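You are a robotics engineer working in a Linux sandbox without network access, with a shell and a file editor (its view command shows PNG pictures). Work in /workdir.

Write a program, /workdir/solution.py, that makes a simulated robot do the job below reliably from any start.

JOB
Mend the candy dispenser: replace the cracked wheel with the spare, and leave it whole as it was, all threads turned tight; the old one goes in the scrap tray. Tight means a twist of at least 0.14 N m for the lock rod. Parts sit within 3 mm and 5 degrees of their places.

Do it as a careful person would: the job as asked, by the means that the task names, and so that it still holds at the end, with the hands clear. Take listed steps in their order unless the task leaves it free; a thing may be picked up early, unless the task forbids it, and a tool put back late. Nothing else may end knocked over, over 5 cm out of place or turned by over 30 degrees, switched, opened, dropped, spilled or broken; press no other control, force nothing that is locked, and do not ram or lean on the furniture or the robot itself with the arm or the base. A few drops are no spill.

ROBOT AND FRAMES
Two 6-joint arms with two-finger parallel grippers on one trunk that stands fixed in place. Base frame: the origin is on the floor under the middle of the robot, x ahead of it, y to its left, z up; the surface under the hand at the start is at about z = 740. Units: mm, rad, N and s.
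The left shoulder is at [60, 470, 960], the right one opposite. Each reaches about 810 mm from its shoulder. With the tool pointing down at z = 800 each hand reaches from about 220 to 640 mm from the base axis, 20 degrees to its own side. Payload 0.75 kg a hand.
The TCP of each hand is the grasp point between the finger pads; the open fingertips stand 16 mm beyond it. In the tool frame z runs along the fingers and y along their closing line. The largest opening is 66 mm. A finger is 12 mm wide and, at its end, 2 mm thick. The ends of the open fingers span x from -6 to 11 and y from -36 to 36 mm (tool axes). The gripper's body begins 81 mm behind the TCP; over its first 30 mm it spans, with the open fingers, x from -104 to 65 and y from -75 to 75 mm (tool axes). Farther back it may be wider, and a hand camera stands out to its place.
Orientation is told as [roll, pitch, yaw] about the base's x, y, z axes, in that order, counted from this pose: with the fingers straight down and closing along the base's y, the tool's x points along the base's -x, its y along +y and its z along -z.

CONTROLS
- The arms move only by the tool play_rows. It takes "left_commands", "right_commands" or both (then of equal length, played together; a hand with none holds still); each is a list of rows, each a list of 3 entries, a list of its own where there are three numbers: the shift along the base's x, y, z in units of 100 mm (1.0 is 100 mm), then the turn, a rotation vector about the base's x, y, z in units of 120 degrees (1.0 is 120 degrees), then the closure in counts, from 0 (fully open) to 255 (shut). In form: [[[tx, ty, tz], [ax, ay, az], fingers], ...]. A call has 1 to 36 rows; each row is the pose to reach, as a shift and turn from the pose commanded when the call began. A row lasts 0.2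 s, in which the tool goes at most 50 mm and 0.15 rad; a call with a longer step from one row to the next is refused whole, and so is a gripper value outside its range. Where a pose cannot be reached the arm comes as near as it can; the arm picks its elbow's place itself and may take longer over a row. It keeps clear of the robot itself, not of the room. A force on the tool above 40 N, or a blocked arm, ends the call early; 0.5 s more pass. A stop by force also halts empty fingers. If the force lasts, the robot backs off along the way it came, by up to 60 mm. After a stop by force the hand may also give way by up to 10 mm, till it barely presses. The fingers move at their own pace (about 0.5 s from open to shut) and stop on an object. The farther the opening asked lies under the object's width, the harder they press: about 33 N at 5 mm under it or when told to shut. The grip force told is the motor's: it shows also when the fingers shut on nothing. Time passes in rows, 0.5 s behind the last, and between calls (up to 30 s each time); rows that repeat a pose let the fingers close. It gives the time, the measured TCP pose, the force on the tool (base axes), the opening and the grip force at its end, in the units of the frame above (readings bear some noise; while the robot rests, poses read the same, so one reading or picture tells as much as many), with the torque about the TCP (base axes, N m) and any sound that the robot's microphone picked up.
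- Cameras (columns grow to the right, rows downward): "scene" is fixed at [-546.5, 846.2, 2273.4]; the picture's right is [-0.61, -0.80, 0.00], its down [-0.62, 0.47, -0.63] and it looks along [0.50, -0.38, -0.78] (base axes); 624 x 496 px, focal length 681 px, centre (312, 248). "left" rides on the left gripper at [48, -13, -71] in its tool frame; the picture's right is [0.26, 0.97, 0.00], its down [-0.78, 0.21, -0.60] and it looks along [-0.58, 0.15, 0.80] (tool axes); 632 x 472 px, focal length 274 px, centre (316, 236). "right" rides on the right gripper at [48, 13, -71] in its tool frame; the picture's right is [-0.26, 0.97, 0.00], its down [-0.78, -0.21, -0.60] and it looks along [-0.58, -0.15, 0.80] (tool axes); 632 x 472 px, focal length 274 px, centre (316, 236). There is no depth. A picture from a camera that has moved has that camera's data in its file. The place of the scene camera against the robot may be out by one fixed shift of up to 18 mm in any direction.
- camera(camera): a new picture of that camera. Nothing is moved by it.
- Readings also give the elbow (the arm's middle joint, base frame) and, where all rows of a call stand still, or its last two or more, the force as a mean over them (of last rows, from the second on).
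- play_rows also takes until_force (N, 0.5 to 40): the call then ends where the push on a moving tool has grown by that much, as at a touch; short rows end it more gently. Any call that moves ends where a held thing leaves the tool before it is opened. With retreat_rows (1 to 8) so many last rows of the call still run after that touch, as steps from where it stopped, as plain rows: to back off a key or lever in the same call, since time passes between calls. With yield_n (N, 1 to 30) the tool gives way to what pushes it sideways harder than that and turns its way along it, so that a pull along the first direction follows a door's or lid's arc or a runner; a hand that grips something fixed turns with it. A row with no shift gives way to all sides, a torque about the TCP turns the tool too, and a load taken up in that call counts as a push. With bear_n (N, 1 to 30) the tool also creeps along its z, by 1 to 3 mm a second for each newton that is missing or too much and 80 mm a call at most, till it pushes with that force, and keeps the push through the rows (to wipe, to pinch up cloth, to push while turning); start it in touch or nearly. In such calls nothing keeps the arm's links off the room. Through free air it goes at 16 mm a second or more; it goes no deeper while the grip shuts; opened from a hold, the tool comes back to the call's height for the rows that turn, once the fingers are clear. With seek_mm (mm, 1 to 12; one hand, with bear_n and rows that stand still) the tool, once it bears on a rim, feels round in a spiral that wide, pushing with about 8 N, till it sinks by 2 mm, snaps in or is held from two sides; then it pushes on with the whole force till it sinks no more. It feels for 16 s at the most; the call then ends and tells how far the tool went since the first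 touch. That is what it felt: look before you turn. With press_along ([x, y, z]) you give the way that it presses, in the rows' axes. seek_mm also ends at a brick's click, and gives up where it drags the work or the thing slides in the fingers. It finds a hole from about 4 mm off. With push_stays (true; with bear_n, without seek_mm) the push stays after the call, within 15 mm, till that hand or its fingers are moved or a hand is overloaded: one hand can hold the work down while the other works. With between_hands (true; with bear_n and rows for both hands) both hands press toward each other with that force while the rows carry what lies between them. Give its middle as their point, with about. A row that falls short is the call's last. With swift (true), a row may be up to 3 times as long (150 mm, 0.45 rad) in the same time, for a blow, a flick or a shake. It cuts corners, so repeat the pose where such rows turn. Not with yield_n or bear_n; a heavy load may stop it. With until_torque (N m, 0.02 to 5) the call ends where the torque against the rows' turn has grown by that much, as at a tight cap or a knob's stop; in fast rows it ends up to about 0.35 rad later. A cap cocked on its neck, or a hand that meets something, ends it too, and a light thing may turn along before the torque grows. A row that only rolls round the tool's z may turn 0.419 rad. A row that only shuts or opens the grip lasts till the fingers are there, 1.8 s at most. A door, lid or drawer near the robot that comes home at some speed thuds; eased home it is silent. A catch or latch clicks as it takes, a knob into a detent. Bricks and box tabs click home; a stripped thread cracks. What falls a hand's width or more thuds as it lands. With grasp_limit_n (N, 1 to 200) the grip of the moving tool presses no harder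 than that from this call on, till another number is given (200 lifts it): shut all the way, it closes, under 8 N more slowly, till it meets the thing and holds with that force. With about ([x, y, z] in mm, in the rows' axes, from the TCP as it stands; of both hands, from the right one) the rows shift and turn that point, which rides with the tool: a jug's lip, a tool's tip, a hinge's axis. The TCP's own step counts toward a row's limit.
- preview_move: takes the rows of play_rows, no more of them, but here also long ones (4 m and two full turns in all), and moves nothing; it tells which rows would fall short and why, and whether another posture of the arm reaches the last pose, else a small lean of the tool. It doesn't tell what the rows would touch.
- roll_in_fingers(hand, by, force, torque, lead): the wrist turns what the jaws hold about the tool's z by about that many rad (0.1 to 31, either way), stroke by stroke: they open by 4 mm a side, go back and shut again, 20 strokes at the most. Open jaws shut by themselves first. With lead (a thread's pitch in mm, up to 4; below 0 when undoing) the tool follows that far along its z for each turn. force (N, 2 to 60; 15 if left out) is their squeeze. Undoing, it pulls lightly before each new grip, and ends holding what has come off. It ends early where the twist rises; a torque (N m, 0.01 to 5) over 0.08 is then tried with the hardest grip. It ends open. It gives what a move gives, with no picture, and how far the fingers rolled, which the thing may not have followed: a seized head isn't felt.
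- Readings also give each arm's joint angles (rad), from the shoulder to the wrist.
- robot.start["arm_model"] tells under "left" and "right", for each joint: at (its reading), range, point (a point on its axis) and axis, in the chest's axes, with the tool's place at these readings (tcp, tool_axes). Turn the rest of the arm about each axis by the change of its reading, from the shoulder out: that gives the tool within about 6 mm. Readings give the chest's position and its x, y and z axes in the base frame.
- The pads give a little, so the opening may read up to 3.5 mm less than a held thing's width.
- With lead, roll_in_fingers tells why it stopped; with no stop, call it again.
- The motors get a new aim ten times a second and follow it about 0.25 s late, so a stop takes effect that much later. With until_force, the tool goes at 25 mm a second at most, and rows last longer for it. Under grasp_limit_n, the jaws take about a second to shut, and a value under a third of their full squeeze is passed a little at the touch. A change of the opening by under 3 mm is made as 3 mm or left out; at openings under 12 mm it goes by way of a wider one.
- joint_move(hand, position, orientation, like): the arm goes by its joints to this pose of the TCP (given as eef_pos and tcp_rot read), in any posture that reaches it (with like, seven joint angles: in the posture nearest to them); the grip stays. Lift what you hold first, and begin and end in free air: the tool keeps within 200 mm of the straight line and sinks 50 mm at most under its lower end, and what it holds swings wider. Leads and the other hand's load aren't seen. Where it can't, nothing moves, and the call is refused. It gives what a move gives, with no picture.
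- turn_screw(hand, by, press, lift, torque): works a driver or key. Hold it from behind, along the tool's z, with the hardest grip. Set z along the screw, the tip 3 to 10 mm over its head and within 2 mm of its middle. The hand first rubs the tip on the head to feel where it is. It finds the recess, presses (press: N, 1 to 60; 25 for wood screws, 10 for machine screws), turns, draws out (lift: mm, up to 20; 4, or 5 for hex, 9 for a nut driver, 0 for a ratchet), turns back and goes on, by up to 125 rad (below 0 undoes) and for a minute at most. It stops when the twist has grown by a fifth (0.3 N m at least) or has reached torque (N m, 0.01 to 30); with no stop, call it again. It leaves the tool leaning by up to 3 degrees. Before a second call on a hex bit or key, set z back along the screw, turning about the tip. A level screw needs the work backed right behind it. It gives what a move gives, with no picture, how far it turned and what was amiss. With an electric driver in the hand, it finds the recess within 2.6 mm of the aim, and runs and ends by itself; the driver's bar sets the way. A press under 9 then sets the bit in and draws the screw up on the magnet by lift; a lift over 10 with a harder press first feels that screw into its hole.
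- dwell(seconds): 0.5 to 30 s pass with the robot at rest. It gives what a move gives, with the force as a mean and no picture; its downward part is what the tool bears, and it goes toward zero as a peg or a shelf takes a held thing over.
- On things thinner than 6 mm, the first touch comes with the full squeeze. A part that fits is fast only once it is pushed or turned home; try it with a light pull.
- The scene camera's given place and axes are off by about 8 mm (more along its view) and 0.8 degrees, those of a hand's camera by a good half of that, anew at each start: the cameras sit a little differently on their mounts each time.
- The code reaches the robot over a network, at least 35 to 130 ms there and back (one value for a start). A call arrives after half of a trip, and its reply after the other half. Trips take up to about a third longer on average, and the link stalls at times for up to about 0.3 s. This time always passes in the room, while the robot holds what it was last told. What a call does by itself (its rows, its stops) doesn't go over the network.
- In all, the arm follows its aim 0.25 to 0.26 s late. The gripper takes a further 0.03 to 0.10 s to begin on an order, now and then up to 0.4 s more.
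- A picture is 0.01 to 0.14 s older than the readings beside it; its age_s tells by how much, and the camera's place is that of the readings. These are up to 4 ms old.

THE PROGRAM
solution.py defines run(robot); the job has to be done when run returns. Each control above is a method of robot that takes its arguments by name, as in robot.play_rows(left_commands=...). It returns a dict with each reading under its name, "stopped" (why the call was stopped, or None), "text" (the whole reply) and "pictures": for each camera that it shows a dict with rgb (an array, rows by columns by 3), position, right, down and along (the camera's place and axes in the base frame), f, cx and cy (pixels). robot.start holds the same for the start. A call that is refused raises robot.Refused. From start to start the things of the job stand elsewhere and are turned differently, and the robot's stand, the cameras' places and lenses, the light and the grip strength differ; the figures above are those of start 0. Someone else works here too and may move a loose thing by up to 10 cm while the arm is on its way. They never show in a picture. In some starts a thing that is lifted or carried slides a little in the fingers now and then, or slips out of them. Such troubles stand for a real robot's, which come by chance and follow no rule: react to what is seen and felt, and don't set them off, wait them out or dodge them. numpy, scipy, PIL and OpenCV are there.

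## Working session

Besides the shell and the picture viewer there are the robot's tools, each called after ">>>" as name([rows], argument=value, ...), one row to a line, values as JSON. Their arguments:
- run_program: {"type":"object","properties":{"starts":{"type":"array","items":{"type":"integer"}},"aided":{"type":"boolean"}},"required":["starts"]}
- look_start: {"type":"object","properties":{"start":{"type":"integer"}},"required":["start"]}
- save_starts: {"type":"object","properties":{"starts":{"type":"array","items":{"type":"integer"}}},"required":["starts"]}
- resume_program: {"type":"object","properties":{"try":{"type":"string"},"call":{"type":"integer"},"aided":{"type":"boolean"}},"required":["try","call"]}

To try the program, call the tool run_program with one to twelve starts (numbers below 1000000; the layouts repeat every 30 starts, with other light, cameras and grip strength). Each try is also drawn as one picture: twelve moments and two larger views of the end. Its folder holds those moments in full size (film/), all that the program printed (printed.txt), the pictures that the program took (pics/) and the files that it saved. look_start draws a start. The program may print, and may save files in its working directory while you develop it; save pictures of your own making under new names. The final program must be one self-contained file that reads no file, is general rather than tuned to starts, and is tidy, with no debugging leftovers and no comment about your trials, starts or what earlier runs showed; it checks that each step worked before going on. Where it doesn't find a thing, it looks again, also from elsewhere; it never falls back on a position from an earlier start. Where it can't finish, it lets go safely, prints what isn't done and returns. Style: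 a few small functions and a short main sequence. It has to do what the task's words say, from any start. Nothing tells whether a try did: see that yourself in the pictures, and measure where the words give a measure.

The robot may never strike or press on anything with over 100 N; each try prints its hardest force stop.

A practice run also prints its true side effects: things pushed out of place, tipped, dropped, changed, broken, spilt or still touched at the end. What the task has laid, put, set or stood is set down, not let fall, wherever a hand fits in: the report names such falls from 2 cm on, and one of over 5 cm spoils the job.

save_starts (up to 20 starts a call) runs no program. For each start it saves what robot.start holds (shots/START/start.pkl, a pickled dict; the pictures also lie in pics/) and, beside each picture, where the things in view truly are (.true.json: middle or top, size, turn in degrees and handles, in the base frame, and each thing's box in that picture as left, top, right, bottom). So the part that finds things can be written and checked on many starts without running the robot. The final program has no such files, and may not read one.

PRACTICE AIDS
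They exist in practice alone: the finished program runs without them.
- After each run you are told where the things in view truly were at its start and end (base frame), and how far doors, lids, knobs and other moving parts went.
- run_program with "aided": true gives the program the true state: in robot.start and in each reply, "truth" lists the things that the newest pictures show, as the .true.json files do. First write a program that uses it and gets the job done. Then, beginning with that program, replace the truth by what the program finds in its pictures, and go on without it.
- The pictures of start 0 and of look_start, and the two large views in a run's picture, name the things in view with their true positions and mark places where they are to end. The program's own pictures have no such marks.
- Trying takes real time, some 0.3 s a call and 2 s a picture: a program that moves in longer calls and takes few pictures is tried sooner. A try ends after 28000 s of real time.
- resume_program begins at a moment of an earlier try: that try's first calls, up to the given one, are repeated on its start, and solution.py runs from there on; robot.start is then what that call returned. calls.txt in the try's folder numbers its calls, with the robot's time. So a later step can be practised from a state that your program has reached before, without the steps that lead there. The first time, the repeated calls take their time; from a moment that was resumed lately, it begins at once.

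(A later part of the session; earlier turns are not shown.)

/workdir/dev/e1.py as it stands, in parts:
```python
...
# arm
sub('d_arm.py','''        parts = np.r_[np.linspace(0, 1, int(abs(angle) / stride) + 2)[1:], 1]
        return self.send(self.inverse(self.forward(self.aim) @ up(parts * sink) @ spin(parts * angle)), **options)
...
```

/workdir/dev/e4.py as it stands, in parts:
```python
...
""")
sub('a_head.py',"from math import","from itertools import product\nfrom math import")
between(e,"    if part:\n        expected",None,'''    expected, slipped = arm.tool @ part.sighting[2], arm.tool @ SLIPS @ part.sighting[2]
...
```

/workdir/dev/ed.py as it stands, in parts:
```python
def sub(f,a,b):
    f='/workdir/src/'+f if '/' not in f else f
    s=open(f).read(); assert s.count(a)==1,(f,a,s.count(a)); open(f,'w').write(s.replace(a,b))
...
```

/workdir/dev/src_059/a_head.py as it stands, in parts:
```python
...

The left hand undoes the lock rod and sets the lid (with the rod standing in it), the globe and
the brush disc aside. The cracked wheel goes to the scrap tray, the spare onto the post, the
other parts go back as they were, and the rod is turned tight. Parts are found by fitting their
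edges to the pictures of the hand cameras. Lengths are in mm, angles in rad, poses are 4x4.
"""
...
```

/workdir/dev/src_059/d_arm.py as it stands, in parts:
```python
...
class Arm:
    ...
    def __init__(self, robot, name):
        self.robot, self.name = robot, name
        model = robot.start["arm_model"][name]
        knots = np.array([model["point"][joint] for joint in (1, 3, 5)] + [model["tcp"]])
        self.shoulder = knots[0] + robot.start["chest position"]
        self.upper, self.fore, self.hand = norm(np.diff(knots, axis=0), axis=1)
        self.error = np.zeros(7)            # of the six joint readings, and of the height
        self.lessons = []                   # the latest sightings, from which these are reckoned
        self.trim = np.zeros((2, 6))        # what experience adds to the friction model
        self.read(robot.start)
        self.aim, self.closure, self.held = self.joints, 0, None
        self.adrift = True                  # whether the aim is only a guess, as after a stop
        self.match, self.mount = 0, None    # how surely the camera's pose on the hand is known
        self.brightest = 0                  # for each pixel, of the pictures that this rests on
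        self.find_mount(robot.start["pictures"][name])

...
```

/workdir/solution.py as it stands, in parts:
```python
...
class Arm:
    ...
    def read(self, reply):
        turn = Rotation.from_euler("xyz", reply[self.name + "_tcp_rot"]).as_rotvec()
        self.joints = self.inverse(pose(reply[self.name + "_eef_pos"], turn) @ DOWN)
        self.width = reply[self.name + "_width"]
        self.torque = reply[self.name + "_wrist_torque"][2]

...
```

```bash
cd /workdir && cat src/g_*.py; cat dev/wrap.py
```

```text
# ---------------------------------------------------------------- handling the parts

LEANS = (0, .3, .6)
ASKEW = .2                      # the tilt of a held part that the hand still makes up for
TRAY_FLOOR = 4


def plan(bench, arm, part, places, costs=0):
    """The grip and the place that take an arm least effort, or None if it reaches none."""
    cramped = part.seated or places[0, 2, 3] > TABLE + 20
    grips = part.grips(LEANS[:2] if part is bench.lid else LEANS[:1] if cramped else LEANS)
    taking = bench.effort(arm, part.pose @ grips, part)
    handy = np.argsort(taking)[:24]
    total = bench.effort(arm, places[:, None] @ grips[handy], part) + taking[handy] + np.c_[costs]
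    place, grip = np.unravel_index(total.argmin(), total.shape)
    return (grips[handy[grip]], places[place]) if np.isfinite(total.min()) else None


def table_places(part, spots, costs):
    """The best of some spots for a part, each with several turns, and their costs."""
    if not len(spots):
        raise Trouble(f"there is no room for the {part.name}")
    best = np.argsort(costs)[:150]
    turns = spin(yaw_of(part.pose) + np.radians(np.arange(-120, 121, 30)))
    return (spots[best, None] @ turns).reshape(-1, 4, 4), np.repeat(costs[best], len(turns))


def parking_places(bench, arm, part):
    """Where an arm may leave a part, out of the way of the other arm and of the next parts."""
    other, = set(bench.arms) - {arm}
    spots, costs = bench.free_spots(part)
    far_enough = 105 * sum(each.seated for each in bench.parts)
    faults = np.array([arm.distance(spots) - 480, 800 - other.distance(spots),
                       far_enough - apart(spots, bench.base.pose)])
    return table_places(part, spots, costs + faults.clip(0).sum(0) / 20)


def handover_places(bench, arm, part, taker):
    """Where an arm may leave a part so that its taker gets it with more ease than now."""
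    spots, costs = bench.free_spots(part)
    limit = 720 if part.seated else np.clip(taker.distance(part.pose) - 30, 450, 720)
    useful = (arm.distance(spots) < 720) & (taker.distance(spots) < limit)
    farther = np.array([taker.facing(spot[:3, 3]) @ pose((30, 0, 0)) for spot in spots[useful]])
    grips = part.grips(LEANS[:1] if taker is bench.worker else LEANS)
    effort = bench.effort(taker, farther.reshape(-1, 1, 4, 4) @ grips, part).min(1)
    return table_places(part, spots[useful], costs[useful] + effort)


def pick(bench, arm, part, grip):
    """Grip a part after a last close look."""
    planned = part.pose
    seen = bench.look(bench.view(arm, planned @ grip @ part.hover), part, span=0)
    if not seen or abs(yaw_of(inv(planned) @ part.pose)) > .3:
        raise Trouble(f"the {part.name} is no longer where it was")
    if part.seated and not part.first_seen:
        part.first_seen = part.sighting
    arm.jaws(part.width + 20)
    descend(arm, part.pose @ grip, 1.5)
    where = part.pose
    arm.jaws(0)
    if abs(arm.width - part.width) > 2.5:
        release(arm, part)
        raise Trouble(f"the fingers missed the {part.name}")
    part.note(arm, where)
    arm.held = part
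    if part is bench.lid:
        lift_lid(arm, part)
    part.floor, part.fallen = 0, False


def lift_lid(arm, lid):
    """Lift the lid by stages: the rod may hold it, or be all that stays in the fingers."""
    start = arm.tool
    for height in (16, 37, 58, 79):
        arm.move(up(height) @ start, stride=8, touching=True)
        if (arm.tool - start)[2, 3] < 8:
            arm.move(start, touching=True)
            release(arm, lid)
            raise Trouble("the rod still holds the lid")


def descend(arm, goal, within):
    """Come down to a pose, anew from a little above while the soft joints miss it."""
    if (arm.tool - goal)[2, 3] > 50:
        arm.move(goal @ up(-35), stride=20)
    for leniency in (1, 1, 1.2, 1.4, 1.7, 2, 2.5, np.inf):
        arm.move(goal, stride=8)
        miss = norm((arm.tool - goal)[:3, 3] * (1, 1, .4))
        if miss < within * leniency:
            return
        if miss > 15:
            raise Trouble(f"the {arm.name} hand does not get there")
        arm.move(goal @ up(-15))


def shortfall(arm, goal):
    """Take the hand straight down, and tell how far above the goal something stops it."""
    arm.move(goal, stride=6, touching=True)
    return (arm.tool - goal)[2, 3]


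def touch_down(arm, place):
    """Lower the held part to a place, and on till something is felt to bear it."""
    goal = place @ inv(arm.held.sighting[2])
    if not any(shortfall(arm, up(-depth) @ goal) > 2.5 for depth in (4, 7, 10, 13)):
        raise Trouble(f"nothing bears the {arm.held.name}")


def release(arm, part):
    part.note(arm, arm.tool @ part.sighting[2] if arm.held else part.pose)
    arm.held = None
    arm.jaws(part.width + 20)
    arm.move(arm.tool @ part.hover)


def set_down(bench, arm, place, anyhow=False):
    """Stand the held part on a place; if it hangs much askew, on the lower side of its rim."""
    part, surface = arm.held, place[2, 3]
    bench.travel(arm, up(60) @ place @ inv(part.sighting[2]))
    look_at_held(arm)
    if tilt_of(part.pose) > ASKEW:
        place = up(surface + part.radius * np.sin(tilt_of(part.pose)) - part.pose[2, 3]) @ part.pose
    if shortfall(arm, up(10) @ place @ inv(part.sighting[2])) > 8 and not anyhow:
        bench.others[norm(CELLS - place[:3, 3], axis=-1) < part.radius] = 25
        raise Trouble(f"something is in the way of the {part.name}")
    touch_down(arm, place)
    part.floor = round(surface - TABLE)
    release(arm, part)


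def set_aside(bench, part, arm=None, taker=None):
    arm = arm or bench.worker
    bench.locate(arm, part)
    places = handover_places(bench, arm, part, taker) if taker else parking_places(bench, arm, part)
    way = plan(bench, arm, part, *places)
    if not way:
        raise Trouble(f"the {part.name} is out of reach")
    pick(bench, arm, part, way[0])
    set_down(bench, arm, way[1])


def fetch(bench, arm, part, places):
    """Take up a part so that it can go to one of some places; if need be, bring it nearer first."""
    if not part.sighting:
        bench.locate(arm, part)
    if not plan(bench, arm, part, places):
        grips = part.pose @ part.grips(LEANS)
        giver = min(bench.arms, key=lambda giver: bench.effort(giver, grips, part).min())
        set_aside(bench, part, giver, taker=arm)
    bench.locate(arm, part)
    way = plan(bench, arm, part, places)
    if not way:
        raise Trouble(f"the {part.name} is out of reach")
    pick(bench, arm, part, way[0])
    return way[1]


def scrap(bench, part):
    tray = bench.tray
    arm = bench.nearest_arm(tray, bench.base)
    if part.seated and arm is not bench.worker:
        set_aside(bench, part, taker=arm)
    bench.locate(arm, tray)
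    turns = spin(np.radians(np.arange(0, 360, 15)))
    place = fetch(bench, arm, part, tray.upright @ up(TRAY_FLOOR) @ turns)
    set_down(bench, arm, pose(tray.upright[:3, 3]) @ up(TRAY_FLOOR) @ spin(yaw_of(place)))
    bench.locate(arm, tray)
    bench.locate(arm, part)
    if apart(part.pose, tray.pose) > 30:
        raise Trouble(f"the {part.name} does not lie in the {tray.name}")


def seat_of(bench, part):
    """Where a part belongs in the dispenser, turned as little as may be from how it lies."""
    seat = pose(bench.base.upright[:3, 3]) @ up(part.seat) @ spin(yaw_of(pose_of(part.first_seen)))
    return part.shape.turned_like(seat, part.pose)


def line_up(bench, arm, place):
    """Bring the held part over the dispenser, and see where the two are from each other."""
    part, marker = arm.held, bench.marker
    if part is bench.lid:
        bench.glance(arm, bench.base)
    height = part.seat + part.narrows[0] + 18
    over = pose(bench.base.upright[:3, 3]) @ up(height) @ spin(yaw_of(place))
    aside = (part.radius + 5 * bench.mishaps) * np.sign(arm.mount[1, 3]) * bool(part.shape.period)
    bench.travel(arm, over @ inv(part.sighting[2]) @ pose((0, aside, 0)))
    picture = look_at_held(arm)
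    if tilt_of(part.pose) > ASKEW:
        raise Trouble(f"the {part.name} hangs askew")
    if part is not bench.lid:
        share, found = fit(picture, marker.shape, marker.over(bench.base.upright), 3, 1.5, .005)
        if share < .55:
            raise Trouble("the dispenser is no longer where it was")
        bench.base.note(arm, marker.over(found @ up(marker.shape.middle)) @ up(-marker.floor))


def enter(arm, seat, height):
    """Feel that the held part gets past a height above its seat; if not, try a little aside."""
    part = arm.held
    depth = min(height, 9)
    for shift in [(0, 0), *around(1.2, 0, 180, 90, 270), *around(2.4, 30, 210, 90, 270, 150, 330)]:
        mouth = pose((*shift, height)) @ seat
        arm.move(up(18) @ mouth @ inv(part.sighting[2]))
        look_at_held(arm)
        goal = mouth @ inv(part.sighting[2])
        descend(arm, up(4) @ goal, 1)
        if shortfall(arm, up(-depth) @ goal) < depth / 2:
            return
    raise Trouble(f"the {part.name} does not go in")


def slides_down(arm, seat):
    """Take the held part down the post to just above its seat, unless it jams on the way."""
    jammed = shortfall(arm, up(5) @ seat @ inv(arm.held.sighting[2])) > 4
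    look_at_held(arm)
    return not jammed


def put_back(bench, part):
    arm = bench.worker
    bench.locate(arm, part if part.seated else bench.base)
    if part.seated and sits_home(bench, part):
        return
    on_post = part.seated and part.shape.period and part.pose[2, 3] < TABLE + part.seat + 8
    turns = spin(np.arange(0, 6.2, part.shape.period or 2 * pi)[:1 if on_post else None])
    place = fetch(bench, arm, part, seat_of(bench, part) @ turns)
    if not on_post:
        line_up(bench, arm, place)
        for height in part.narrows:
            enter(arm, seat_of(bench, part), height)
    part.floor = part.seat
    if not part.shape.period or slides_down(arm, seat_of(bench, part)):
        touch_down(arm, seat_of(bench, part))
    release(arm, part)
    bench.locate(arm, part)
    if not sits_home(bench, part):
        raise Trouble(f"the {part.name} does not sit right")


def sits_home(bench, part):
    """Whether a part is down on its seat, turned as it was, and the lid's rod is on the post."""
    off = inv(seat_of(bench, part)) @ part.pose
    return (abs(off[2, 3]) < 2.2 and tilt_of(off) < radians(2)
            and (not part.shape.period or abs(yaw_of(off)) < radians(2.5))
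            and (part is not bench.lid or rod_is_on_post(bench)))


def recover(bench, trouble):
    """After a mishap, get the hand empty and clear."""
    arm = bench.busy or bench.arms[0]
    part = arm.held
    if not part:
        arm.jaws(min(arm.width + 20, OPEN))
        with suppress(Trouble):
            arm.move(arm.tool @ up(-40))
    elif "left the tool" in str(trouble) or arm.emptied:
        part.floor, part.fallen = 0, True
        release(arm, part)
        if apart(part.pose, bench.base.pose) < 150:
            look_in_dispenser(bench, part)
    else:
        part.floor = 0
        with suppress(Trouble):
            arm.move(up(20) @ arm.tool)
        part.take_as_level(arm)
        places, costs = table_places(part, *bench.free_spots(part))
        costs += bench.effort(arm, places @ inv(part.sighting[2]), part)
        set_down(bench, arm, places[costs.argmin()], anyhow=True)


def look_in_dispenser(bench, part):
    """Find out whether a part has fallen onto the dispenser or beside it."""
    arm, sighting = bench.worker, part.sighting
    part.floor = part.seat
    if not bench.look(bench.view(arm, bench.view_of(arm, part)), part):
        part.floor, part.sighting = 0, sighting


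def persist(bench, step, *parts):
    """Do a step, anew after each mishap; gives the last mishap if it never works out."""
    trouble = None
    for mishaps in range(10):
        bench.mishaps = mishaps
        try:
            if trouble:
                recover(bench, trouble)
            return step(bench, *parts)
        except (Trouble, ValueError, bench.arms[0].robot.Refused) as mishap:
            trouble = mishap
    return trouble


# ---------------------------------------------------------------- the lock rod

STROKE = 1.5 * pi               # what the wrist turns the knob by in one grip
LEAD = 1 / (2 * pi)             # how far the rod sinks for each rad
KNOB_WIDTH = 30.5
FREE_RISE = 5.8                 # how far the knob stands above the lid when the rod is undone
TIGHT = .42                     # N m, with the wrist's own friction; too little to turn the base
BEARING = 10                    # N; keeps the dispenser from rocking while the rod is screwed in


def knob_rise(bench):
    """Look at the knob from close by: how far it stands above the lid, and its pose."""
    arm = bench.worker
    bench.locate(arm, bench.lid)
    picture = bench.view(arm, arm.facing(bench.lid.upright[:3, 3]) @ up(85) @ DOWN)
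    bench.look(picture, bench.lid, span=0)
    top = bench.lid.pose @ up(27.45)
    guesses = [top @ up(rise) @ spin(turn) for rise in (.5, 3, 6) for turn in (0, pi / 8)]
    share, knob = best_fit(picture, KNOB, guesses, 1.5, 3, .02)
    if share < WELL_SEEN:
        raise Trouble("the knob is not to be seen")
    rise = (knob - top)[2, 3]
    return rise * (rise > .9), knob


def rod_is_on_post(bench):
    rise, knob = knob_rise(bench)
    return 4 < rise < 8 and apart(knob, bench.lid.pose) < 2.3


def reach_for(arm, knob, rise):
    """Set the open fingers beside two flats of the knob, clear of the lid; gives their height."""
    flats = (yaw_of(knob) - yaw_of(arm.tool)) % (pi / 4) - pi / 8
    goal = pose(knob[:3, 3]) @ up(23.5 - rise) @ spin(yaw_of(arm.tool) + pi + flats) @ DOWN
    descend(arm, up(rise / 2) @ goal, 1.3)
    free_knob(arm)
    return goal[2, 3]


def grip_knob(arm, height, angle):
    """Wind the wrist back by whole flats, to make room for a turn, and grip the knob."""
    arm.twist(round((-angle / 2 - arm.joints[5]) / (pi / 4)) * pi / 4)
    if not -2 < arm.tool[2, 3] - height < 5 or tilt_of(arm.tool @ DOWN) > .015:
        goal = pose((*arm.tool[:2, 3], height)) @ spin(yaw_of(arm.tool) + pi) @ DOWN
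        arm.move(up(15) @ goal)
        descend(arm, goal, 1.3)
    arm.jaws(0)
    if abs(arm.width - KNOB_WIDTH) > 3:
        raise Trouble("the fingers missed the knob")
    arm.relax(BEARING * (angle > 0))


def free_knob(arm):
    arm.relax()
    arm.jaws(KNOB_WIDTH + 18)


def undoing_stroke(arm, height, rise):
    """Turn the knob back: gently while it is tight, and near the thread's end only if it gives."""
    grip_knob(arm, height, -STROKE)
    probe = .07 if rise else .6
    arm.twist(-probe, stride=.04)
    if rise > FREE_RISE - 1.5 and arm.torque < -.3:
        arm.twist(probe)
    else:
        arm.twist(probe - STROKE, sink=-STROKE * LEAD)
    free_knob(arm)


def running_stroke(arm, height):
    """Turn the knob on briskly; tells whether it ran freely."""
    grip_knob(arm, height, STROKE)
    stopped = arm.twist(STROKE, sink=STROKE * LEAD, until_torque=.3)
    free_knob(arm)
    return not stopped


def feeling_stroke(arm, height):
    """Turn the knob on by steps, small ones where it goes hard; tells whether it got tight."""
    grip_knob(arm, height, STROKE)
    step, hard_steps = .03, 0
    for _ in range(60):
        step = min(1.4 * step, .16) if arm.torque < .17 else .04
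        arm.twist(step, sink=step * LEAD)
        hard_steps = hard_steps + 1 if arm.torque > .21 else 0
        tight = arm.torque >= TIGHT or hard_steps >= 8
        if tight or arm.joints[5] > STROKE / 2:
            break
    free_knob(arm)
    return tight


def take_off_lid(bench):
    """Undo the rod till it stands loose in the lid, and set the two aside."""
    arm = bench.worker
    if bench.lid.seated:
        rise, knob = knob_rise(bench)
        height = reach_for(arm, knob, rise)
        for done in range(max(round((FREE_RISE - rise) / (STROKE * LEAD)), 1)):
            undoing_stroke(arm, height, rise + done * STROKE * LEAD)
        arm.move(up(35) @ arm.tool)
    set_aside(bench, bench.lid)


def tighten_rod(bench):
    """Screw the rod in till two grips find it tight; if it does not take, put the lid on anew."""
    arm = bench.worker
    if not bench.lid.seated:
        put_back(bench, bench.lid)
    first_rise, knob = knob_rise(bench)
    height = reach_for(arm, knob, first_rise)
    for _ in range(min(int((first_rise - .6) / (STROKE * LEAD)), 7)):
        if not running_stroke(arm, height):
            break
    tight = any(feeling_stroke(arm, height) and feeling_stroke(arm, height) for _ in range(5))
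    arm.move(up(35) @ arm.tool)
    rise, knob = knob_rise(bench)
    on_post = apart(knob, bench.lid.pose) < 1.7
    if tight and on_post and not rise:
        return
    if not on_post or rise > first_rise - 1.2:
        take_off_lid(bench)
    raise Trouble("the rod does not get tight")


# ---------------------------------------------------------------- the job

def find_things(bench):
    sought = [part for part in (bench.lid, bench.spare, bench.tray) if not part.sighting]
    for part in set(sought) - bench.survey(sought):
        raise Trouble(f"the {part.name} is not to be seen")
    bench.worker = bench.nearest_arm(bench.base, bench.tray)


def put_in_spare(bench):
    bench.spare.first_seen = bench.cracked.first_seen
    put_back(bench, bench.spare)


def clear_hands(bench):
    if bench.busy and bench.busy.closure == 255:
        raise Trouble("a hand is still shut")
    bench.rest()


def run(robot):
    bench = Bench(robot)
    steps = [("find the things", find_things),
             ("take off the lid", take_off_lid),
             ("take off the globe", set_aside, bench.globe),
             ("take out the brush disc", set_aside, bench.disc),
             ("scrap the cracked wheel", scrap, bench.cracked),
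             ("put in the spare wheel", put_in_spare),
             ("put back the brush disc", put_back, bench.disc),
             ("put back the globe", put_back, bench.globe),
             ("put back the lid", put_back, bench.lid),
             ("tighten the lock rod", tighten_rod)]
    for done, (_, *step) in enumerate(steps):
        trouble = persist(bench, *step)
        if trouble:
            print(f"Stopped, as {trouble}. Not done:", ", ".join(name for name, *_ in steps[done:]))
            break
    persist(bench, clear_hands)


# ==== DEBUG WRAPPER (development only) ====
import pickle as _pk, time as _tm, traceback as _tb, functools as _ft, sys as _sys
np.set_printoptions(precision=1, suppress=True, linewidth=200)
_S = dict(n=0, clock=0, depth=0, pic=-1, truth={}, quiet=0)
_L = open('log.txt', 'w')
def _say(*a): print(f"{_S['n']:3d} {_S['clock']:6.1f}", ' ' * _S['depth'], *a, file=_L, flush=True)
def _f(W): return f'{W[:3,3]}{np.degrees(W[:2,2])}y{np.degrees(yaw_of(W if W[2,2]>0 else W@DOWN)):.1f}'
def _r(x):
    if isinstance(x, np.ndarray): return _f(x) if x.shape == (4, 4) else f'<{len(x)}>' if x.size > 8 else str(x)
    if isinstance(x, (tuple, list, set)): return '(' + ' '.join(_r(v) for v in x) + ')' if len(x) < 5 else f'<{len(x)}>'
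    if isinstance(x, float): return f'{x:.2f}'
    if isinstance(x, Shape): return next((k for k, v in globals().items() if v is x), ('DISC_' if x.period > 6 else 'WHEEL_') + next(k for k in 'RED BROWN WHITE GREY BRIGHT GLASS YELLOW PLAIN'.split() if (globals()[k] == x.outline['tint'][0]).all() or k == 'PLAIN'))
    if isinstance(x, (Bench, Picture)): return ''
    return getattr(x, 'name', getattr(x, '__name__', str(x)))
class _Robot:
    def __init__(s, r): s.r = r; s.start = r.start; s.Refused = r.Refused
    def __getattr__(s, k):
        if k.startswith('__'): raise AttributeError(k)
        def call(**kw):
            rep = getattr(s.r, k)(**kw); _S['n'] += 1; _S['clock'] = rep.get('clock', _S['clock']); _S['rep'] = rep
            if _S['n'] > 1000: raise RuntimeError('too many calls (dev limit)')
            if rep.get('stopped'): _say('STOPPED', rep['stopped'])
            for key in rep:
                if 'sound' in key or 'hear' in key: _say('SOUND', rep[key])
            for t in rep.get('truth', []) or []:
                if 'centre' in t:
                    v = np.r_[t['centre'], t['yaw'], t['tilt']]; o = _S['truth'].get(t['name'])
                    if o is None or np.abs(o - v).max() > .5: _say('TRUE', t['name'], v)
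                    _S['truth'][t['name']] = v
            return rep
        return call
def _trace(owner, name, after=None, head=True):
    g = globals() if owner is None else None
    fn = g.get(name) if g else getattr(owner, name, None)
    if fn is None: return
    @_ft.wraps(fn)
    def w(*a, **k):
        if head: _say(name, *[_r(x) for x in a], k or ''); _S['depth'] += 1
        try: out = fn(*a, **k)
        except Trouble as e:
            if not hasattr(e, 'said'): e.said = 1; _say('TROUBLE', e)
            raise
        finally: _S['depth'] -= head
        if after: after(out, *a, **k)
        elif out is not None: _say(name, '->', _r(out))
        return out
    if g: g[name] = w
    else: setattr(owner, name, w)
def _pic(p, arm):
    _S['pic'] += 1; p.n = _S['pic']
    cv2.imwrite(f'p{p.n:03d}.png', p.raw[..., ::-1])
    _pk.dump(dict(camera=p.camera, tool=arm.tool, mount=arm.mount, width=arm.width, f=p.focal, c=p.centre, arm=arm.name, joints=arm.joints, error=arm.error, truth=dict(_S['truth'])), open(f'p{p.n:03d}.pk', 'wb'))
    _say(f'PIC {p.n}', arm.name, _f(arm.tool), 'err', np.degrees(arm.error[1:6]), f'{arm.error[6]:.1f}')
def _fit(out, p, sh, g, *a, **k):
    _pk.dump((getattr(p, 'n', -1), _r(sh), inv(p.camera) @ g, inv(p.camera) @ out[1], out[0], a), open('fits.pk', 'ab'))
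    if out[0] > .45 or a[0] < 4: _say(' fit', _r(sh), _r(out), 'd', (out[1] - g)[:3, 3], 'c%.2f' % p.contrast(inv(p.camera) @ out[1], sh.outline, sh.gap))
_trace(Picture, '__init__', lambda o, p, d, *a: setattr(p, 'raw', d['rgb']), False)
_trace(Arm, 'picture', _pic, False)
_trace(None, 'fit', _fit, False)
_trace(Arm, 'follow', lambda o, a, path, touching=False: _say('go', len(path), _f(a.tool), 'miss', (a.tool - path[-1])[:3, 3], 'F%.0f' % norm(_S['rep'][a.name + '_ft_force'])), False)
_trace(Arm, 'jaws', lambda o, a, w, **k: _say('jaws', w, a.width, _f(a.tool), 'F%.0f' % norm(_S['rep'][a.name + '_ft_force'])), False)
_trace(Arm, 'jump', lambda o, a, g: _say('jump', a.name, _f(a.tool), 'miss', (a.tool - g)[:3, 3], 'ADRIFT' * a.adrift), False)
_trace(Arm, 'relax', lambda o, a, bearing=0, rows=0: bearing and _say('bear', _f(a.tool), _S['rep'][a.name + '_ft_force']), False)
_trace(Arm, 'twist', lambda o, a, ang, *b, **k: _say(f'twist {ang:.2f} at {a.joints[5]:.3f} mz {a.torque} w {a.width}', _f(a.tool)), False)
for _n in 'survey locate glance'.split(): _trace(Bench, _n)
for _n in 'plan pick set_down set_aside fetch scrap put_back knob_rise take_off_lid tighten_rod recover line_up enter sits_home snug turn_over stand_up'.split(): _trace(None, _n)
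_run = run
def run(robot):
    t = _tm.process_time()
    try: _run(_Robot(robot))
    except Exception: _say(_tb.format_exc()); print(_tb.format_exc().splitlines()[-1])
    _say('END cpu', _tm.process_time() - t)
_survey = Bench.survey
def _limited(self, sought):
    if self.surveys >= 3: raise RuntimeError('too many surveys (dev limit)')
    return _survey(self, sought)
Bench.survey = _limited
```

```bash
cd /workdir; cat dev/ed.py
```

```text
def sub(f,a,b):
    f='/workdir/src/'+f if '/' not in f else f
    s=open(f).read(); assert s.count(a)==1,(f,a,s.count(a)); open(f,'w').write(s.replace(a,b))
def between(f,a,b,new):
    f='/workdir/src/'+f if '/' not in f else f
    s=open(f).read(); assert s.count(a)==1,(f,a,s.count(a)); i=s.index(a); j=s.index(b,i+1) if b else len(s); open(f,'w').write(s[:i]+new+s[j:])
```

```bash
cd /workdir && python3 - <<'E'
import sys; sys.path.insert(0,'dev')
from ed import sub
sub('d_arm.py',"# what experience adds to the friction model","# what the moves' misses add to the friction model")
sub('a_head.py',"""The left hand undoes the lock rod and sets the lid (with the rod standing in it), the globe and
the brush disc aside. The cracked wheel goes to the scrap tray, the spare onto the post, the
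other parts go back as they were, and the rod is turned tight. Parts are found by fitting their
edges to the pictures of the hand cameras. Lengths are in mm, angles in rad, poses are 4x4.""",
"""The nearer hand undoes the lock rod and sets the lid (with the rod standing in it), the globe and
the brush disc aside. The cracked wheel goes to the scrap tray, the spare onto the post, the
other parts go back as they were, and the rod is turned tight. Parts are found by fitting their
edges to the pictures of the hand cameras. Lengths are in mm, angles in rad, poses are 4x4.""")
E
dev/mk.sh final; python3 -m pyflakes solution.py 2>&1 | head; grep -n -i -E "open\(|pickle|truth|debug|start [0-9]|run [0-9]|print\(|imwrite|trial" solution.py; awk 'length>100' solution.py | wc -l; tail -25 solution.py; cp solution.py dev/solution_final1.py
```

```text
1393 solution.py
python3.13: No module named pyflakes
1391:            print(f"Stopped, as {trouble}. Not done:", ", ".join(name for name, *_ in steps[done:]))
0

def clear_hands(bench):
    if bench.busy and bench.busy.closure == 255:
        raise Trouble("a hand is still shut")
    bench.rest()


def run(robot):
    bench = Bench(robot)
    steps = [("find the things", find_things),
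             ("take off the lid", take_off_lid),
             ("take off the globe", set_aside, bench.globe),
             ("take out the brush disc", set_aside, bench.disc),
             ("scrap the cracked wheel", scrap, bench.cracked),
             ("put in the spare wheel", put_in_spare),
             ("put back the brush disc", put_back, bench.disc),
             ("put back the globe", put_back, bench.globe),
             ("put back the lid", put_back, bench.lid),
             ("tighten the lock rod", tighten_rod)]
    for done, (_, *step) in enumerate(steps):
        trouble = persist(bench, *step)
        if trouble:
            print(f"Stopped, as {trouble}. Not done:", ", ".join(name for name, *_ in steps[done:]))
            break
    persist(bench, clear_hands)
```

```bash
cd /workdir && python3 - <<'E'
import ast,re,collections
s=open('solution.py').read(); t=ast.parse(s)
defs=set()
for n in ast.walk(t):
    if isinstance(n,(ast.FunctionDef,ast.ClassDef)): defs.add(n.name)
    if isinstance(n,(ast.Import,ast.ImportFrom)):
        for a in n.names: defs.add((a.asname or a.name).split('.')[0])
for n in t.body:
    if isinstance(n,ast.Assign):
        for x in ast.walk(n.targets[0]):
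            if isinstance(x,ast.Name): defs.add(x.id)
use=collections.Counter()
for n in ast.walk(t):
    if isinstance(n,ast.Name) and isinstance(n.ctx,ast.Load): use[n.id]+=1
    if isinstance(n,ast.Attribute): use[n.attr]+=1
print([d for d in defs if not use[d]])
E
```

```text
['__init__', 'run']
```

>>> run_program(starts=[126,127,128,129,130,131,132,133,134,135,136,137])

```text
start 126: the program ran to its end; ended at 789 s after 429 calls; force stops 0; side effects: none; picture: runs/061_start126/film.png
truly, at the start (base frame, mm): candy dispenser base middle [392.0, 219.0, 802.0], turned -41.0 degrees; spare middle [345.0, -25.0, 751.0], turned -52.0 degrees; brush disc middle [399.0, 227.0, 843.0], turned -41.0 degrees; candy dispenser globe middle [399.0, 227.0, 876.0], turned -41.0 degrees; candy dispenser lid middle [399.0, 227.0, 926.0], turned -41.0 degrees; lock rod middle [399.0, 227.0, 908.0], turned -41.0 degrees; cracked wheel middle [399.0, 227.0, 821.0], turned -41.0 degrees; scrap tray top [581.0, -250.0, 744.0], turned -95.0 degrees
truly, at the end (base frame, mm): candy dispenser base middle [392.0, 219.0, 802.0], turned -41.0 degrees; brush disc middle [398.0, 227.0, 843.0], turned -41.0 degrees; candy dispenser globe middle [398.0, 226.0, 876.0], turned -35.0 degrees; candy dispenser lid middle [399.0, 227.0, 926.0], turned -41.0 degrees; lock rod middle [399.0, 227.0, 908.0], turned 64.0 degrees; cracked wheel middle [581.0, -242.0, 755.0], turned -49.0 degrees; scrap tray top [581.0, -250.0, 744.0], turned -95.0 degrees

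start 127: the program ran to its end; ended at 799 s after 437 calls; force stops 0; side effects: none; picture: runs/061_start127/film.png
truly, at the start (base frame, mm): candy dispenser base middle [395.0, 148.0, 802.0], turned -152.0 degrees; spare middle [419.0, -62.0, 751.0], turned 155.0 degrees; brush disc middle [400.0, 139.0, 843.0], turned -152.0 degrees; candy dispenser globe middle [400.0, 139.0, 876.0], turned -152.0 degrees; candy dispenser lid middle [400.0, 139.0, 926.0], turned -152.0 degrees; lock rod middle [400.0, 139.0, 908.0], turned -152.0 degrees; cracked wheel middle [400.0, 139.0, 821.0], turned -152.0 degrees; scrap tray top [377.0, -264.0, 744.0], turned -79.0 degrees; scrap tray middle [377.0, -264.0, 753.0], turned -79.0 degrees
truly, at the end (base frame, mm): candy dispenser base middle [395.0, 150.0, 802.0], turned -151.0 degrees; spare middle [401.0, 141.0, 821.0], turned 89.0 degrees; brush disc middle [400.0, 141.0, 843.0], turned -151.0 degrees; candy dispenser globe middle [401.0, 140.0, 876.0], turned -146.0 degrees; candy dispenser lid middle [401.0, 140.0, 926.0], turned -173.0 degrees; lock rod middle [400.0, 141.0, 908.0], turned -161.0 degrees; cracked wheel middle [383.0, -263.0, 755.0], turned 135.0 degrees; scrap tray top [377.0, -264.0, 744.0], turned -79.0 degrees; scrap tray middle [377.0, -264.0, 753.0], turned -79.0 degrees

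start 128: the program ran to its end; ended at 782 s after 432 calls; force stops 0; side effects: none; picture: runs/061_start128/film.png
truly, at the start (base frame, mm): candy dispenser base middle [435.0, 114.0, 802.0], turned -40.0 degrees; spare middle [264.0, -8.0, 751.0], turned 9.0 degrees; brush disc middle [442.0, 122.0, 843.0], turned -40.0 degrees; candy dispenser globe middle [442.0, 122.0, 876.0], turned -40.0 degrees; candy dispenser lid middle [442.0, 122.0, 926.0], turned -40.0 degrees; lock rod middle [442.0, 122.0, 908.0], turned -40.0 degrees; cracked wheel middle [442.0, 122.0, 821.0], turned -40.0 degrees; scrap tray top [475.0, -148.0, 744.0], turned -109.0 degrees; scrap tray middle [475.0, -148.0, 753.0], turned -109.0 degrees; leaflet middle [714.0, 238.0, 873.0], turned -76.0 degrees
truly, at the end (base frame, mm): candy dispenser base middle [436.0, 114.0, 802.0], turned -40.0 degrees; brush disc middle [443.0, 122.0, 843.0], turned -39.0 degrees; candy dispenser globe middle [443.0, 122.0, 876.0], turned -33.0 degrees; candy dispenser lid middle [442.0, 122.0, 926.0], turned -30.0 degrees; lock rod middle [442.0, 122.0, 908.0], turned -73.0 degrees; cracked wheel middle [475.0, -148.0, 755.0], turned -47.0 degrees; scrap tray top [475.0, -148.0, 744.0], turned -109.0 degrees

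start 129: the program ran to its end; ended at 952 s after 505 calls; force stops 0; side effects: none; picture: runs/061_start129/film.png
truly, at the start (base frame, mm): candy dispenser base middle [426.0, 134.0, 802.0], turned -122.0 degrees; spare middle [453.0, -98.0, 751.0], turned -68.0 degrees; brush disc middle [435.0, 128.0, 843.0], turned -122.0 degrees; candy dispenser globe middle [435.0, 128.0, 876.0], turned -122.0 degrees; candy dispenser lid middle [435.0, 128.0, 926.0], turned -122.0 degrees; lock rod middle [435.0, 128.0, 908.0], turned -122.0 degrees; scrap tray top [566.0, -248.0, 744.0], turned -96.0 degrees
truly, at the end (base frame, mm): candy dispenser base middle [426.0, 134.0, 802.0], turned -122.0 degrees; brush disc middle [435.0, 128.0, 843.0], turned -122.0 degrees; candy dispenser globe middle [436.0, 129.0, 876.0], turned -125.0 degrees; candy dispenser lid middle [435.0, 128.0, 926.0], turned -121.0 degrees; lock rod middle [435.0, 128.0, 908.0], turned -5.0 degrees; cracked wheel middle [566.0, -245.0, 755.0], turned -36.0 degrees; scrap tray top [566.0, -248.0, 744.0], turned -96.0 degrees

start 130: the program ran to its end; ended at 814 s after 425 calls; force stops 0; side effects: none; picture: runs/061_start130/film.png
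truly, at the start (base frame, mm): candy dispenser base middle [406.0, 192.0, 802.0], turned -86.0 degrees; spare middle [233.0, 76.0, 751.0], turned -37.0 degrees; brush disc middle [416.0, 193.0, 843.0], turned -86.0 degrees; candy dispenser globe middle [416.0, 193.0, 876.0], turned -86.0 degrees; candy dispenser lid middle [416.0, 193.0, 926.0], turned -86.0 degrees; lock rod middle [416.0, 193.0, 908.0], turned -86.0 degrees; cracked wheel middle [416.0, 193.0, 821.0], turned -86.0 degrees; scrap tray top [306.0, -210.0, 744.0], turned -91.0 degrees; scrap tray middle [306.0, -210.0, 753.0], turned -91.0 degrees; leaflet middle [645.0, 309.0, 873.0], turned -83.0 degrees
truly, at the end (base frame, mm): candy dispenser base middle [406.0, 192.0, 802.0], turned -86.0 degrees; brush disc middle [417.0, 193.0, 843.0], turned -86.0 degrees; candy dispenser globe middle [416.0, 192.0, 876.0], turned -80.0 degrees; candy dispenser lid middle [417.0, 192.0, 926.0], turned -88.0 degrees; lock rod middle [416.0, 193.0, 908.0], turned 97.0 degrees; cracked wheel middle [308.0, -209.0, 755.0], turned -92.0 degrees; scrap tray top [306.0, -210.0, 744.0], turned -91.0 degrees; scrap tray middle [306.0, -210.0, 753.0], turned -91.0 degrees

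start 131: the program ran to its end; ended at 781 s after 436 calls; force stops 0; side effects: none; picture: runs/061_start131/film.png
truly, at the start (base frame, mm): candy dispenser base middle [393.0, 179.0, 802.0], turned -130.0 degrees; spare middle [335.0, -47.0, 751.0], turned -63.0 degrees; brush disc middle [401.0, 172.0, 843.0], turned -130.0 degrees; candy dispenser globe middle [401.0, 172.0, 876.0], turned -130.0 degrees; candy dispenser lid middle [401.0, 172.0, 926.0], turned -130.0 degrees; lock rod middle [401.0, 172.0, 908.0], turned -130.0 degrees; cracked wheel middle [401.0, 172.0, 821.0], turned -130.0 degrees; scrap tray top [516.0, -211.0, 744.0], turned -110.0 degrees; scrap tray middle [516.0, -211.0, 753.0], turned -110.0 degrees
truly, at the end (base frame, mm): candy dispenser base middle [392.0, 180.0, 802.0], turned -128.0 degrees; spare middle [401.0, 174.0, 821.0], turned -6.0 degrees; brush disc middle [401.0, 174.0, 843.0], turned -127.0 degrees; candy dispenser globe middle [401.0, 174.0, 876.0], turned -124.0 degrees; candy dispenser lid middle [401.0, 173.0, 926.0], turned -126.0 degrees; lock rod middle [400.0, 174.0, 908.0], turned -45.0 degrees; cracked wheel middle [513.0, -206.0, 755.0], turned -111.0 degrees; scrap tray top [515.0, -211.0, 744.0], turned -110.0 degrees

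start 132: the program ran to its end; ended at 794 s after 431 calls; force stops 0; side effects: none; picture: runs/061_start132/film.png
truly, at the start (base frame, mm): candy dispenser base middle [415.0, 334.0, 802.0], turned -40.0 degrees; spare middle [451.0, 80.0, 751.0], turned -4.0 degrees; brush disc middle [422.0, 342.0, 843.0], turned -40.0 degrees; candy dispenser globe middle [422.0, 342.0, 876.0], turned -40.0 degrees; candy dispenser lid middle [422.0, 342.0, 926.0], turned -40.0 degrees; lock rod middle [422.0, 342.0, 908.0], turned -40.0 degrees; scrap tray top [473.0, -121.0, 744.0], turned -114.0 degrees
truly, at the end (base frame, mm): candy dispenser base middle [415.0, 334.0, 802.0], turned -40.0 degrees; brush disc middle [422.0, 342.0, 843.0], turned -40.0 degrees; candy dispenser globe middle [422.0, 341.0, 876.0], turned -33.0 degrees; candy dispenser lid middle [422.0, 341.0, 926.0], turned -33.0 degrees; lock rod middle [422.0, 342.0, 908.0], turned 66.0 degrees; cracked wheel middle [474.0, -122.0, 755.0], turned -115.0 degrees; scrap tray top [473.0, -121.0, 744.0], turned -114.0 degrees

start 133: the program ran to its end; ended at 849 s after 445 calls; force stops 0; side effects: none; picture: runs/061_start133/film.png
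truly, at the start (base frame, mm): candy dispenser base middle [327.0, 176.0, 802.0], turned -98.0 degrees; spare middle [310.0, -113.0, 751.0], turned -127.0 degrees; brush disc middle [338.0, 174.0, 843.0], turned -98.0 degrees; candy dispenser globe middle [338.0, 174.0, 876.0], turned -98.0 degrees; candy dispenser lid middle [338.0, 174.0, 926.0], turned -98.0 degrees; lock rod middle [338.0, 174.0, 908.0], turned -98.0 degrees; cracked wheel middle [338.0, 174.0, 821.0], turned -98.0 degrees; scrap tray top [478.0, -278.0, 744.0], turned -61.0 degrees; scrap tray middle [478.0, -278.0, 753.0], turned -61.0 degrees; leaflet middle [729.0, 215.0, 873.0], turned -82.0 degrees
truly, at the end (base frame, mm): candy dispenser base middle [327.0, 175.0, 802.0], turned -98.0 degrees; spare middle [338.0, 174.0, 821.0], turned -97.0 degrees; brush disc middle [337.0, 174.0, 843.0], turned -99.0 degrees; candy dispenser globe middle [338.0, 174.0, 876.0], turned -101.0 degrees; candy dispenser lid middle [338.0, 174.0, 926.0], turned -97.0 degrees; lock rod middle [338.0, 174.0, 908.0], turned -12.0 degrees; cracked wheel middle [480.0, -276.0, 755.0], turned -121.0 degrees; scrap tray top [478.0, -278.0, 744.0], turned -61.0 degrees; scrap tray middle [478.0, -278.0, 753.0], turned -61.0 degrees

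start 134: the program ran to its end; ended at 1348 s after 842 calls; force stops 0; side effects: none; picture: runs/061_start134/film.png
truly, at the start (base frame, mm): candy dispenser base middle [292.0, 224.0, 802.0], turned -105.0 degrees; spare middle [369.0, 36.0, 751.0], turned -170.0 degrees; brush disc middle [302.0, 221.0, 843.0], turned -105.0 degrees; candy dispenser globe middle [302.0, 221.0, 876.0], turned -105.0 degrees; candy dispenser lid middle [302.0, 221.0, 926.0], turned -105.0 degrees; lock rod middle [302.0, 221.0, 908.0], turned -105.0 degrees; cracked wheel middle [302.0, 221.0, 821.0], turned -105.0 degrees; scrap tray top [451.0, -151.0, 744.0], turned -68.0 degrees; scrap tray middle [451.0, -151.0, 753.0], turned -68.0 degrees
truly, at the end (base frame, mm): candy dispenser base middle [293.0, 220.0, 802.0], turned -101.0 degrees; brush disc middle [304.0, 218.0, 843.0], turned -101.0 degrees; candy dispenser globe middle [303.0, 218.0, 876.0], turned -92.0 degrees; candy dispenser lid middle [304.0, 218.0, 926.0], turned -77.0 degrees; lock rod middle [303.0, 218.0, 908.0], turned 154.0 degrees; cracked wheel middle [453.0, -150.0, 755.0], turned 172.0 degrees; scrap tray top [451.0, -151.0, 744.0], turned -68.0 degrees

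start 135: the program ran to its end; ended at 796 s after 430 calls; force stops 0; side effects: none; picture: runs/061_start135/film.png
truly, at the start (base frame, mm): candy dispenser base middle [402.0, 141.0, 802.0], turned -137.0 degrees; spare middle [349.0, -34.0, 751.0], turned -126.0 degrees; brush disc middle [410.0, 133.0, 843.0], turned -137.0 degrees; candy dispenser globe middle [410.0, 133.0, 876.0], turned -137.0 degrees; candy dispenser lid middle [410.0, 133.0, 926.0], turned -137.0 degrees; lock rod middle [410.0, 133.0, 908.0], turned -137.0 degrees; cracked wheel middle [410.0, 133.0, 821.0], turned -137.0 degrees; scrap tray top [513.0, -219.0, 744.0], turned -81.0 degrees; scrap tray middle [513.0, -219.0, 753.0], turned -81.0 degrees
truly, at the end (base frame, mm): candy dispenser base middle [402.0, 141.0, 802.0], turned -137.0 degrees; spare middle [410.0, 133.0, 821.0], turned -136.0 degrees; brush disc middle [410.0, 133.0, 843.0], turned -137.0 degrees; candy dispenser globe middle [409.0, 132.0, 876.0], turned -137.0 degrees; candy dispenser lid middle [409.0, 133.0, 926.0], turned -137.0 degrees; lock rod middle [410.0, 133.0, 908.0], turned -28.0 degrees; cracked wheel middle [522.0, -218.0, 755.0], turned 173.0 degrees; scrap tray top [514.0, -219.0, 744.0], turned -81.0 degrees

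start 136: the program ran to its end; ended at 815 s after 443 calls; force stops 0; side effects: none; picture: runs/061_start136/film.png
truly, at the start (base frame, mm): candy dispenser base middle [383.0, 72.0, 802.0], turned -84.0 degrees; spare middle [222.0, 15.0, 751.0], turned -135.0 degrees; brush disc middle [394.0, 73.0, 843.0], turned -84.0 degrees; candy dispenser globe middle [394.0, 73.0, 876.0], turned -84.0 degrees; candy dispenser lid middle [394.0, 73.0, 926.0], turned -84.0 degrees; lock rod middle [394.0, 73.0, 908.0], turned -84.0 degrees; cracked wheel middle [394.0, 73.0, 821.0], turned -84.0 degrees; scrap tray top [352.0, -244.0, 744.0], turned -117.0 degrees; scrap tray middle [352.0, -244.0, 753.0], turned -117.0 degrees; leaflet middle [638.0, 120.0, 873.0], turned -80.0 degrees
truly, at the end (base frame, mm): candy dispenser base middle [385.0, 75.0, 802.0], turned -78.0 degrees; brush disc middle [396.0, 77.0, 843.0], turned -78.0 degrees; candy dispenser globe middle [396.0, 77.0, 876.0], turned -79.0 degrees; candy dispenser lid middle [396.0, 77.0, 926.0], turned -78.0 degrees; lock rod middle [396.0, 77.0, 908.0], turned -36.0 degrees; cracked wheel middle [356.0, -246.0, 755.0], turned -86.0 degrees; scrap tray top [352.0, -244.0, 744.0], turned -117.0 degrees; scrap tray middle [352.0, -244.0, 753.0], turned -117.0 degrees

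start 137: the program ran to its end; ended at 744 s after 421 calls; force stops 0; side effects: none; picture: runs/061_start137/film.png
truly, at the start (base frame, mm): candy dispenser base middle [427.0, 244.0, 802.0], turned -49.0 degrees; spare middle [385.0, 25.0, 751.0], turned -30.0 degrees; brush disc middle [435.0, 251.0, 843.0], turned -49.0 degrees; candy dispenser globe middle [435.0, 251.0, 876.0], turned -49.0 degrees; candy dispenser lid middle [435.0, 251.0, 926.0], turned -49.0 degrees; lock rod middle [435.0, 251.0, 908.0], turned -49.0 degrees; scrap tray top [490.0, -186.0, 744.0], turned -109.0 degrees; scrap tray middle [490.0, -186.0, 753.0], turned -109.0 degrees
truly, at the end (base frame, mm): candy dispenser base middle [428.0, 245.0, 802.0], turned -48.0 degrees; brush disc middle [436.0, 252.0, 843.0], turned -47.0 degrees; candy dispenser globe middle [436.0, 252.0, 876.0], turned -55.0 degrees; candy dispenser lid middle [436.0, 252.0, 926.0], turned -47.0 degrees; lock rod middle [435.0, 252.0, 908.0], turned 55.0 degrees; cracked wheel middle [491.0, -183.0, 755.0], turned 176.0 degrees; scrap tray top [489.0, -185.0, 744.0], turned -109.0 degrees
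```

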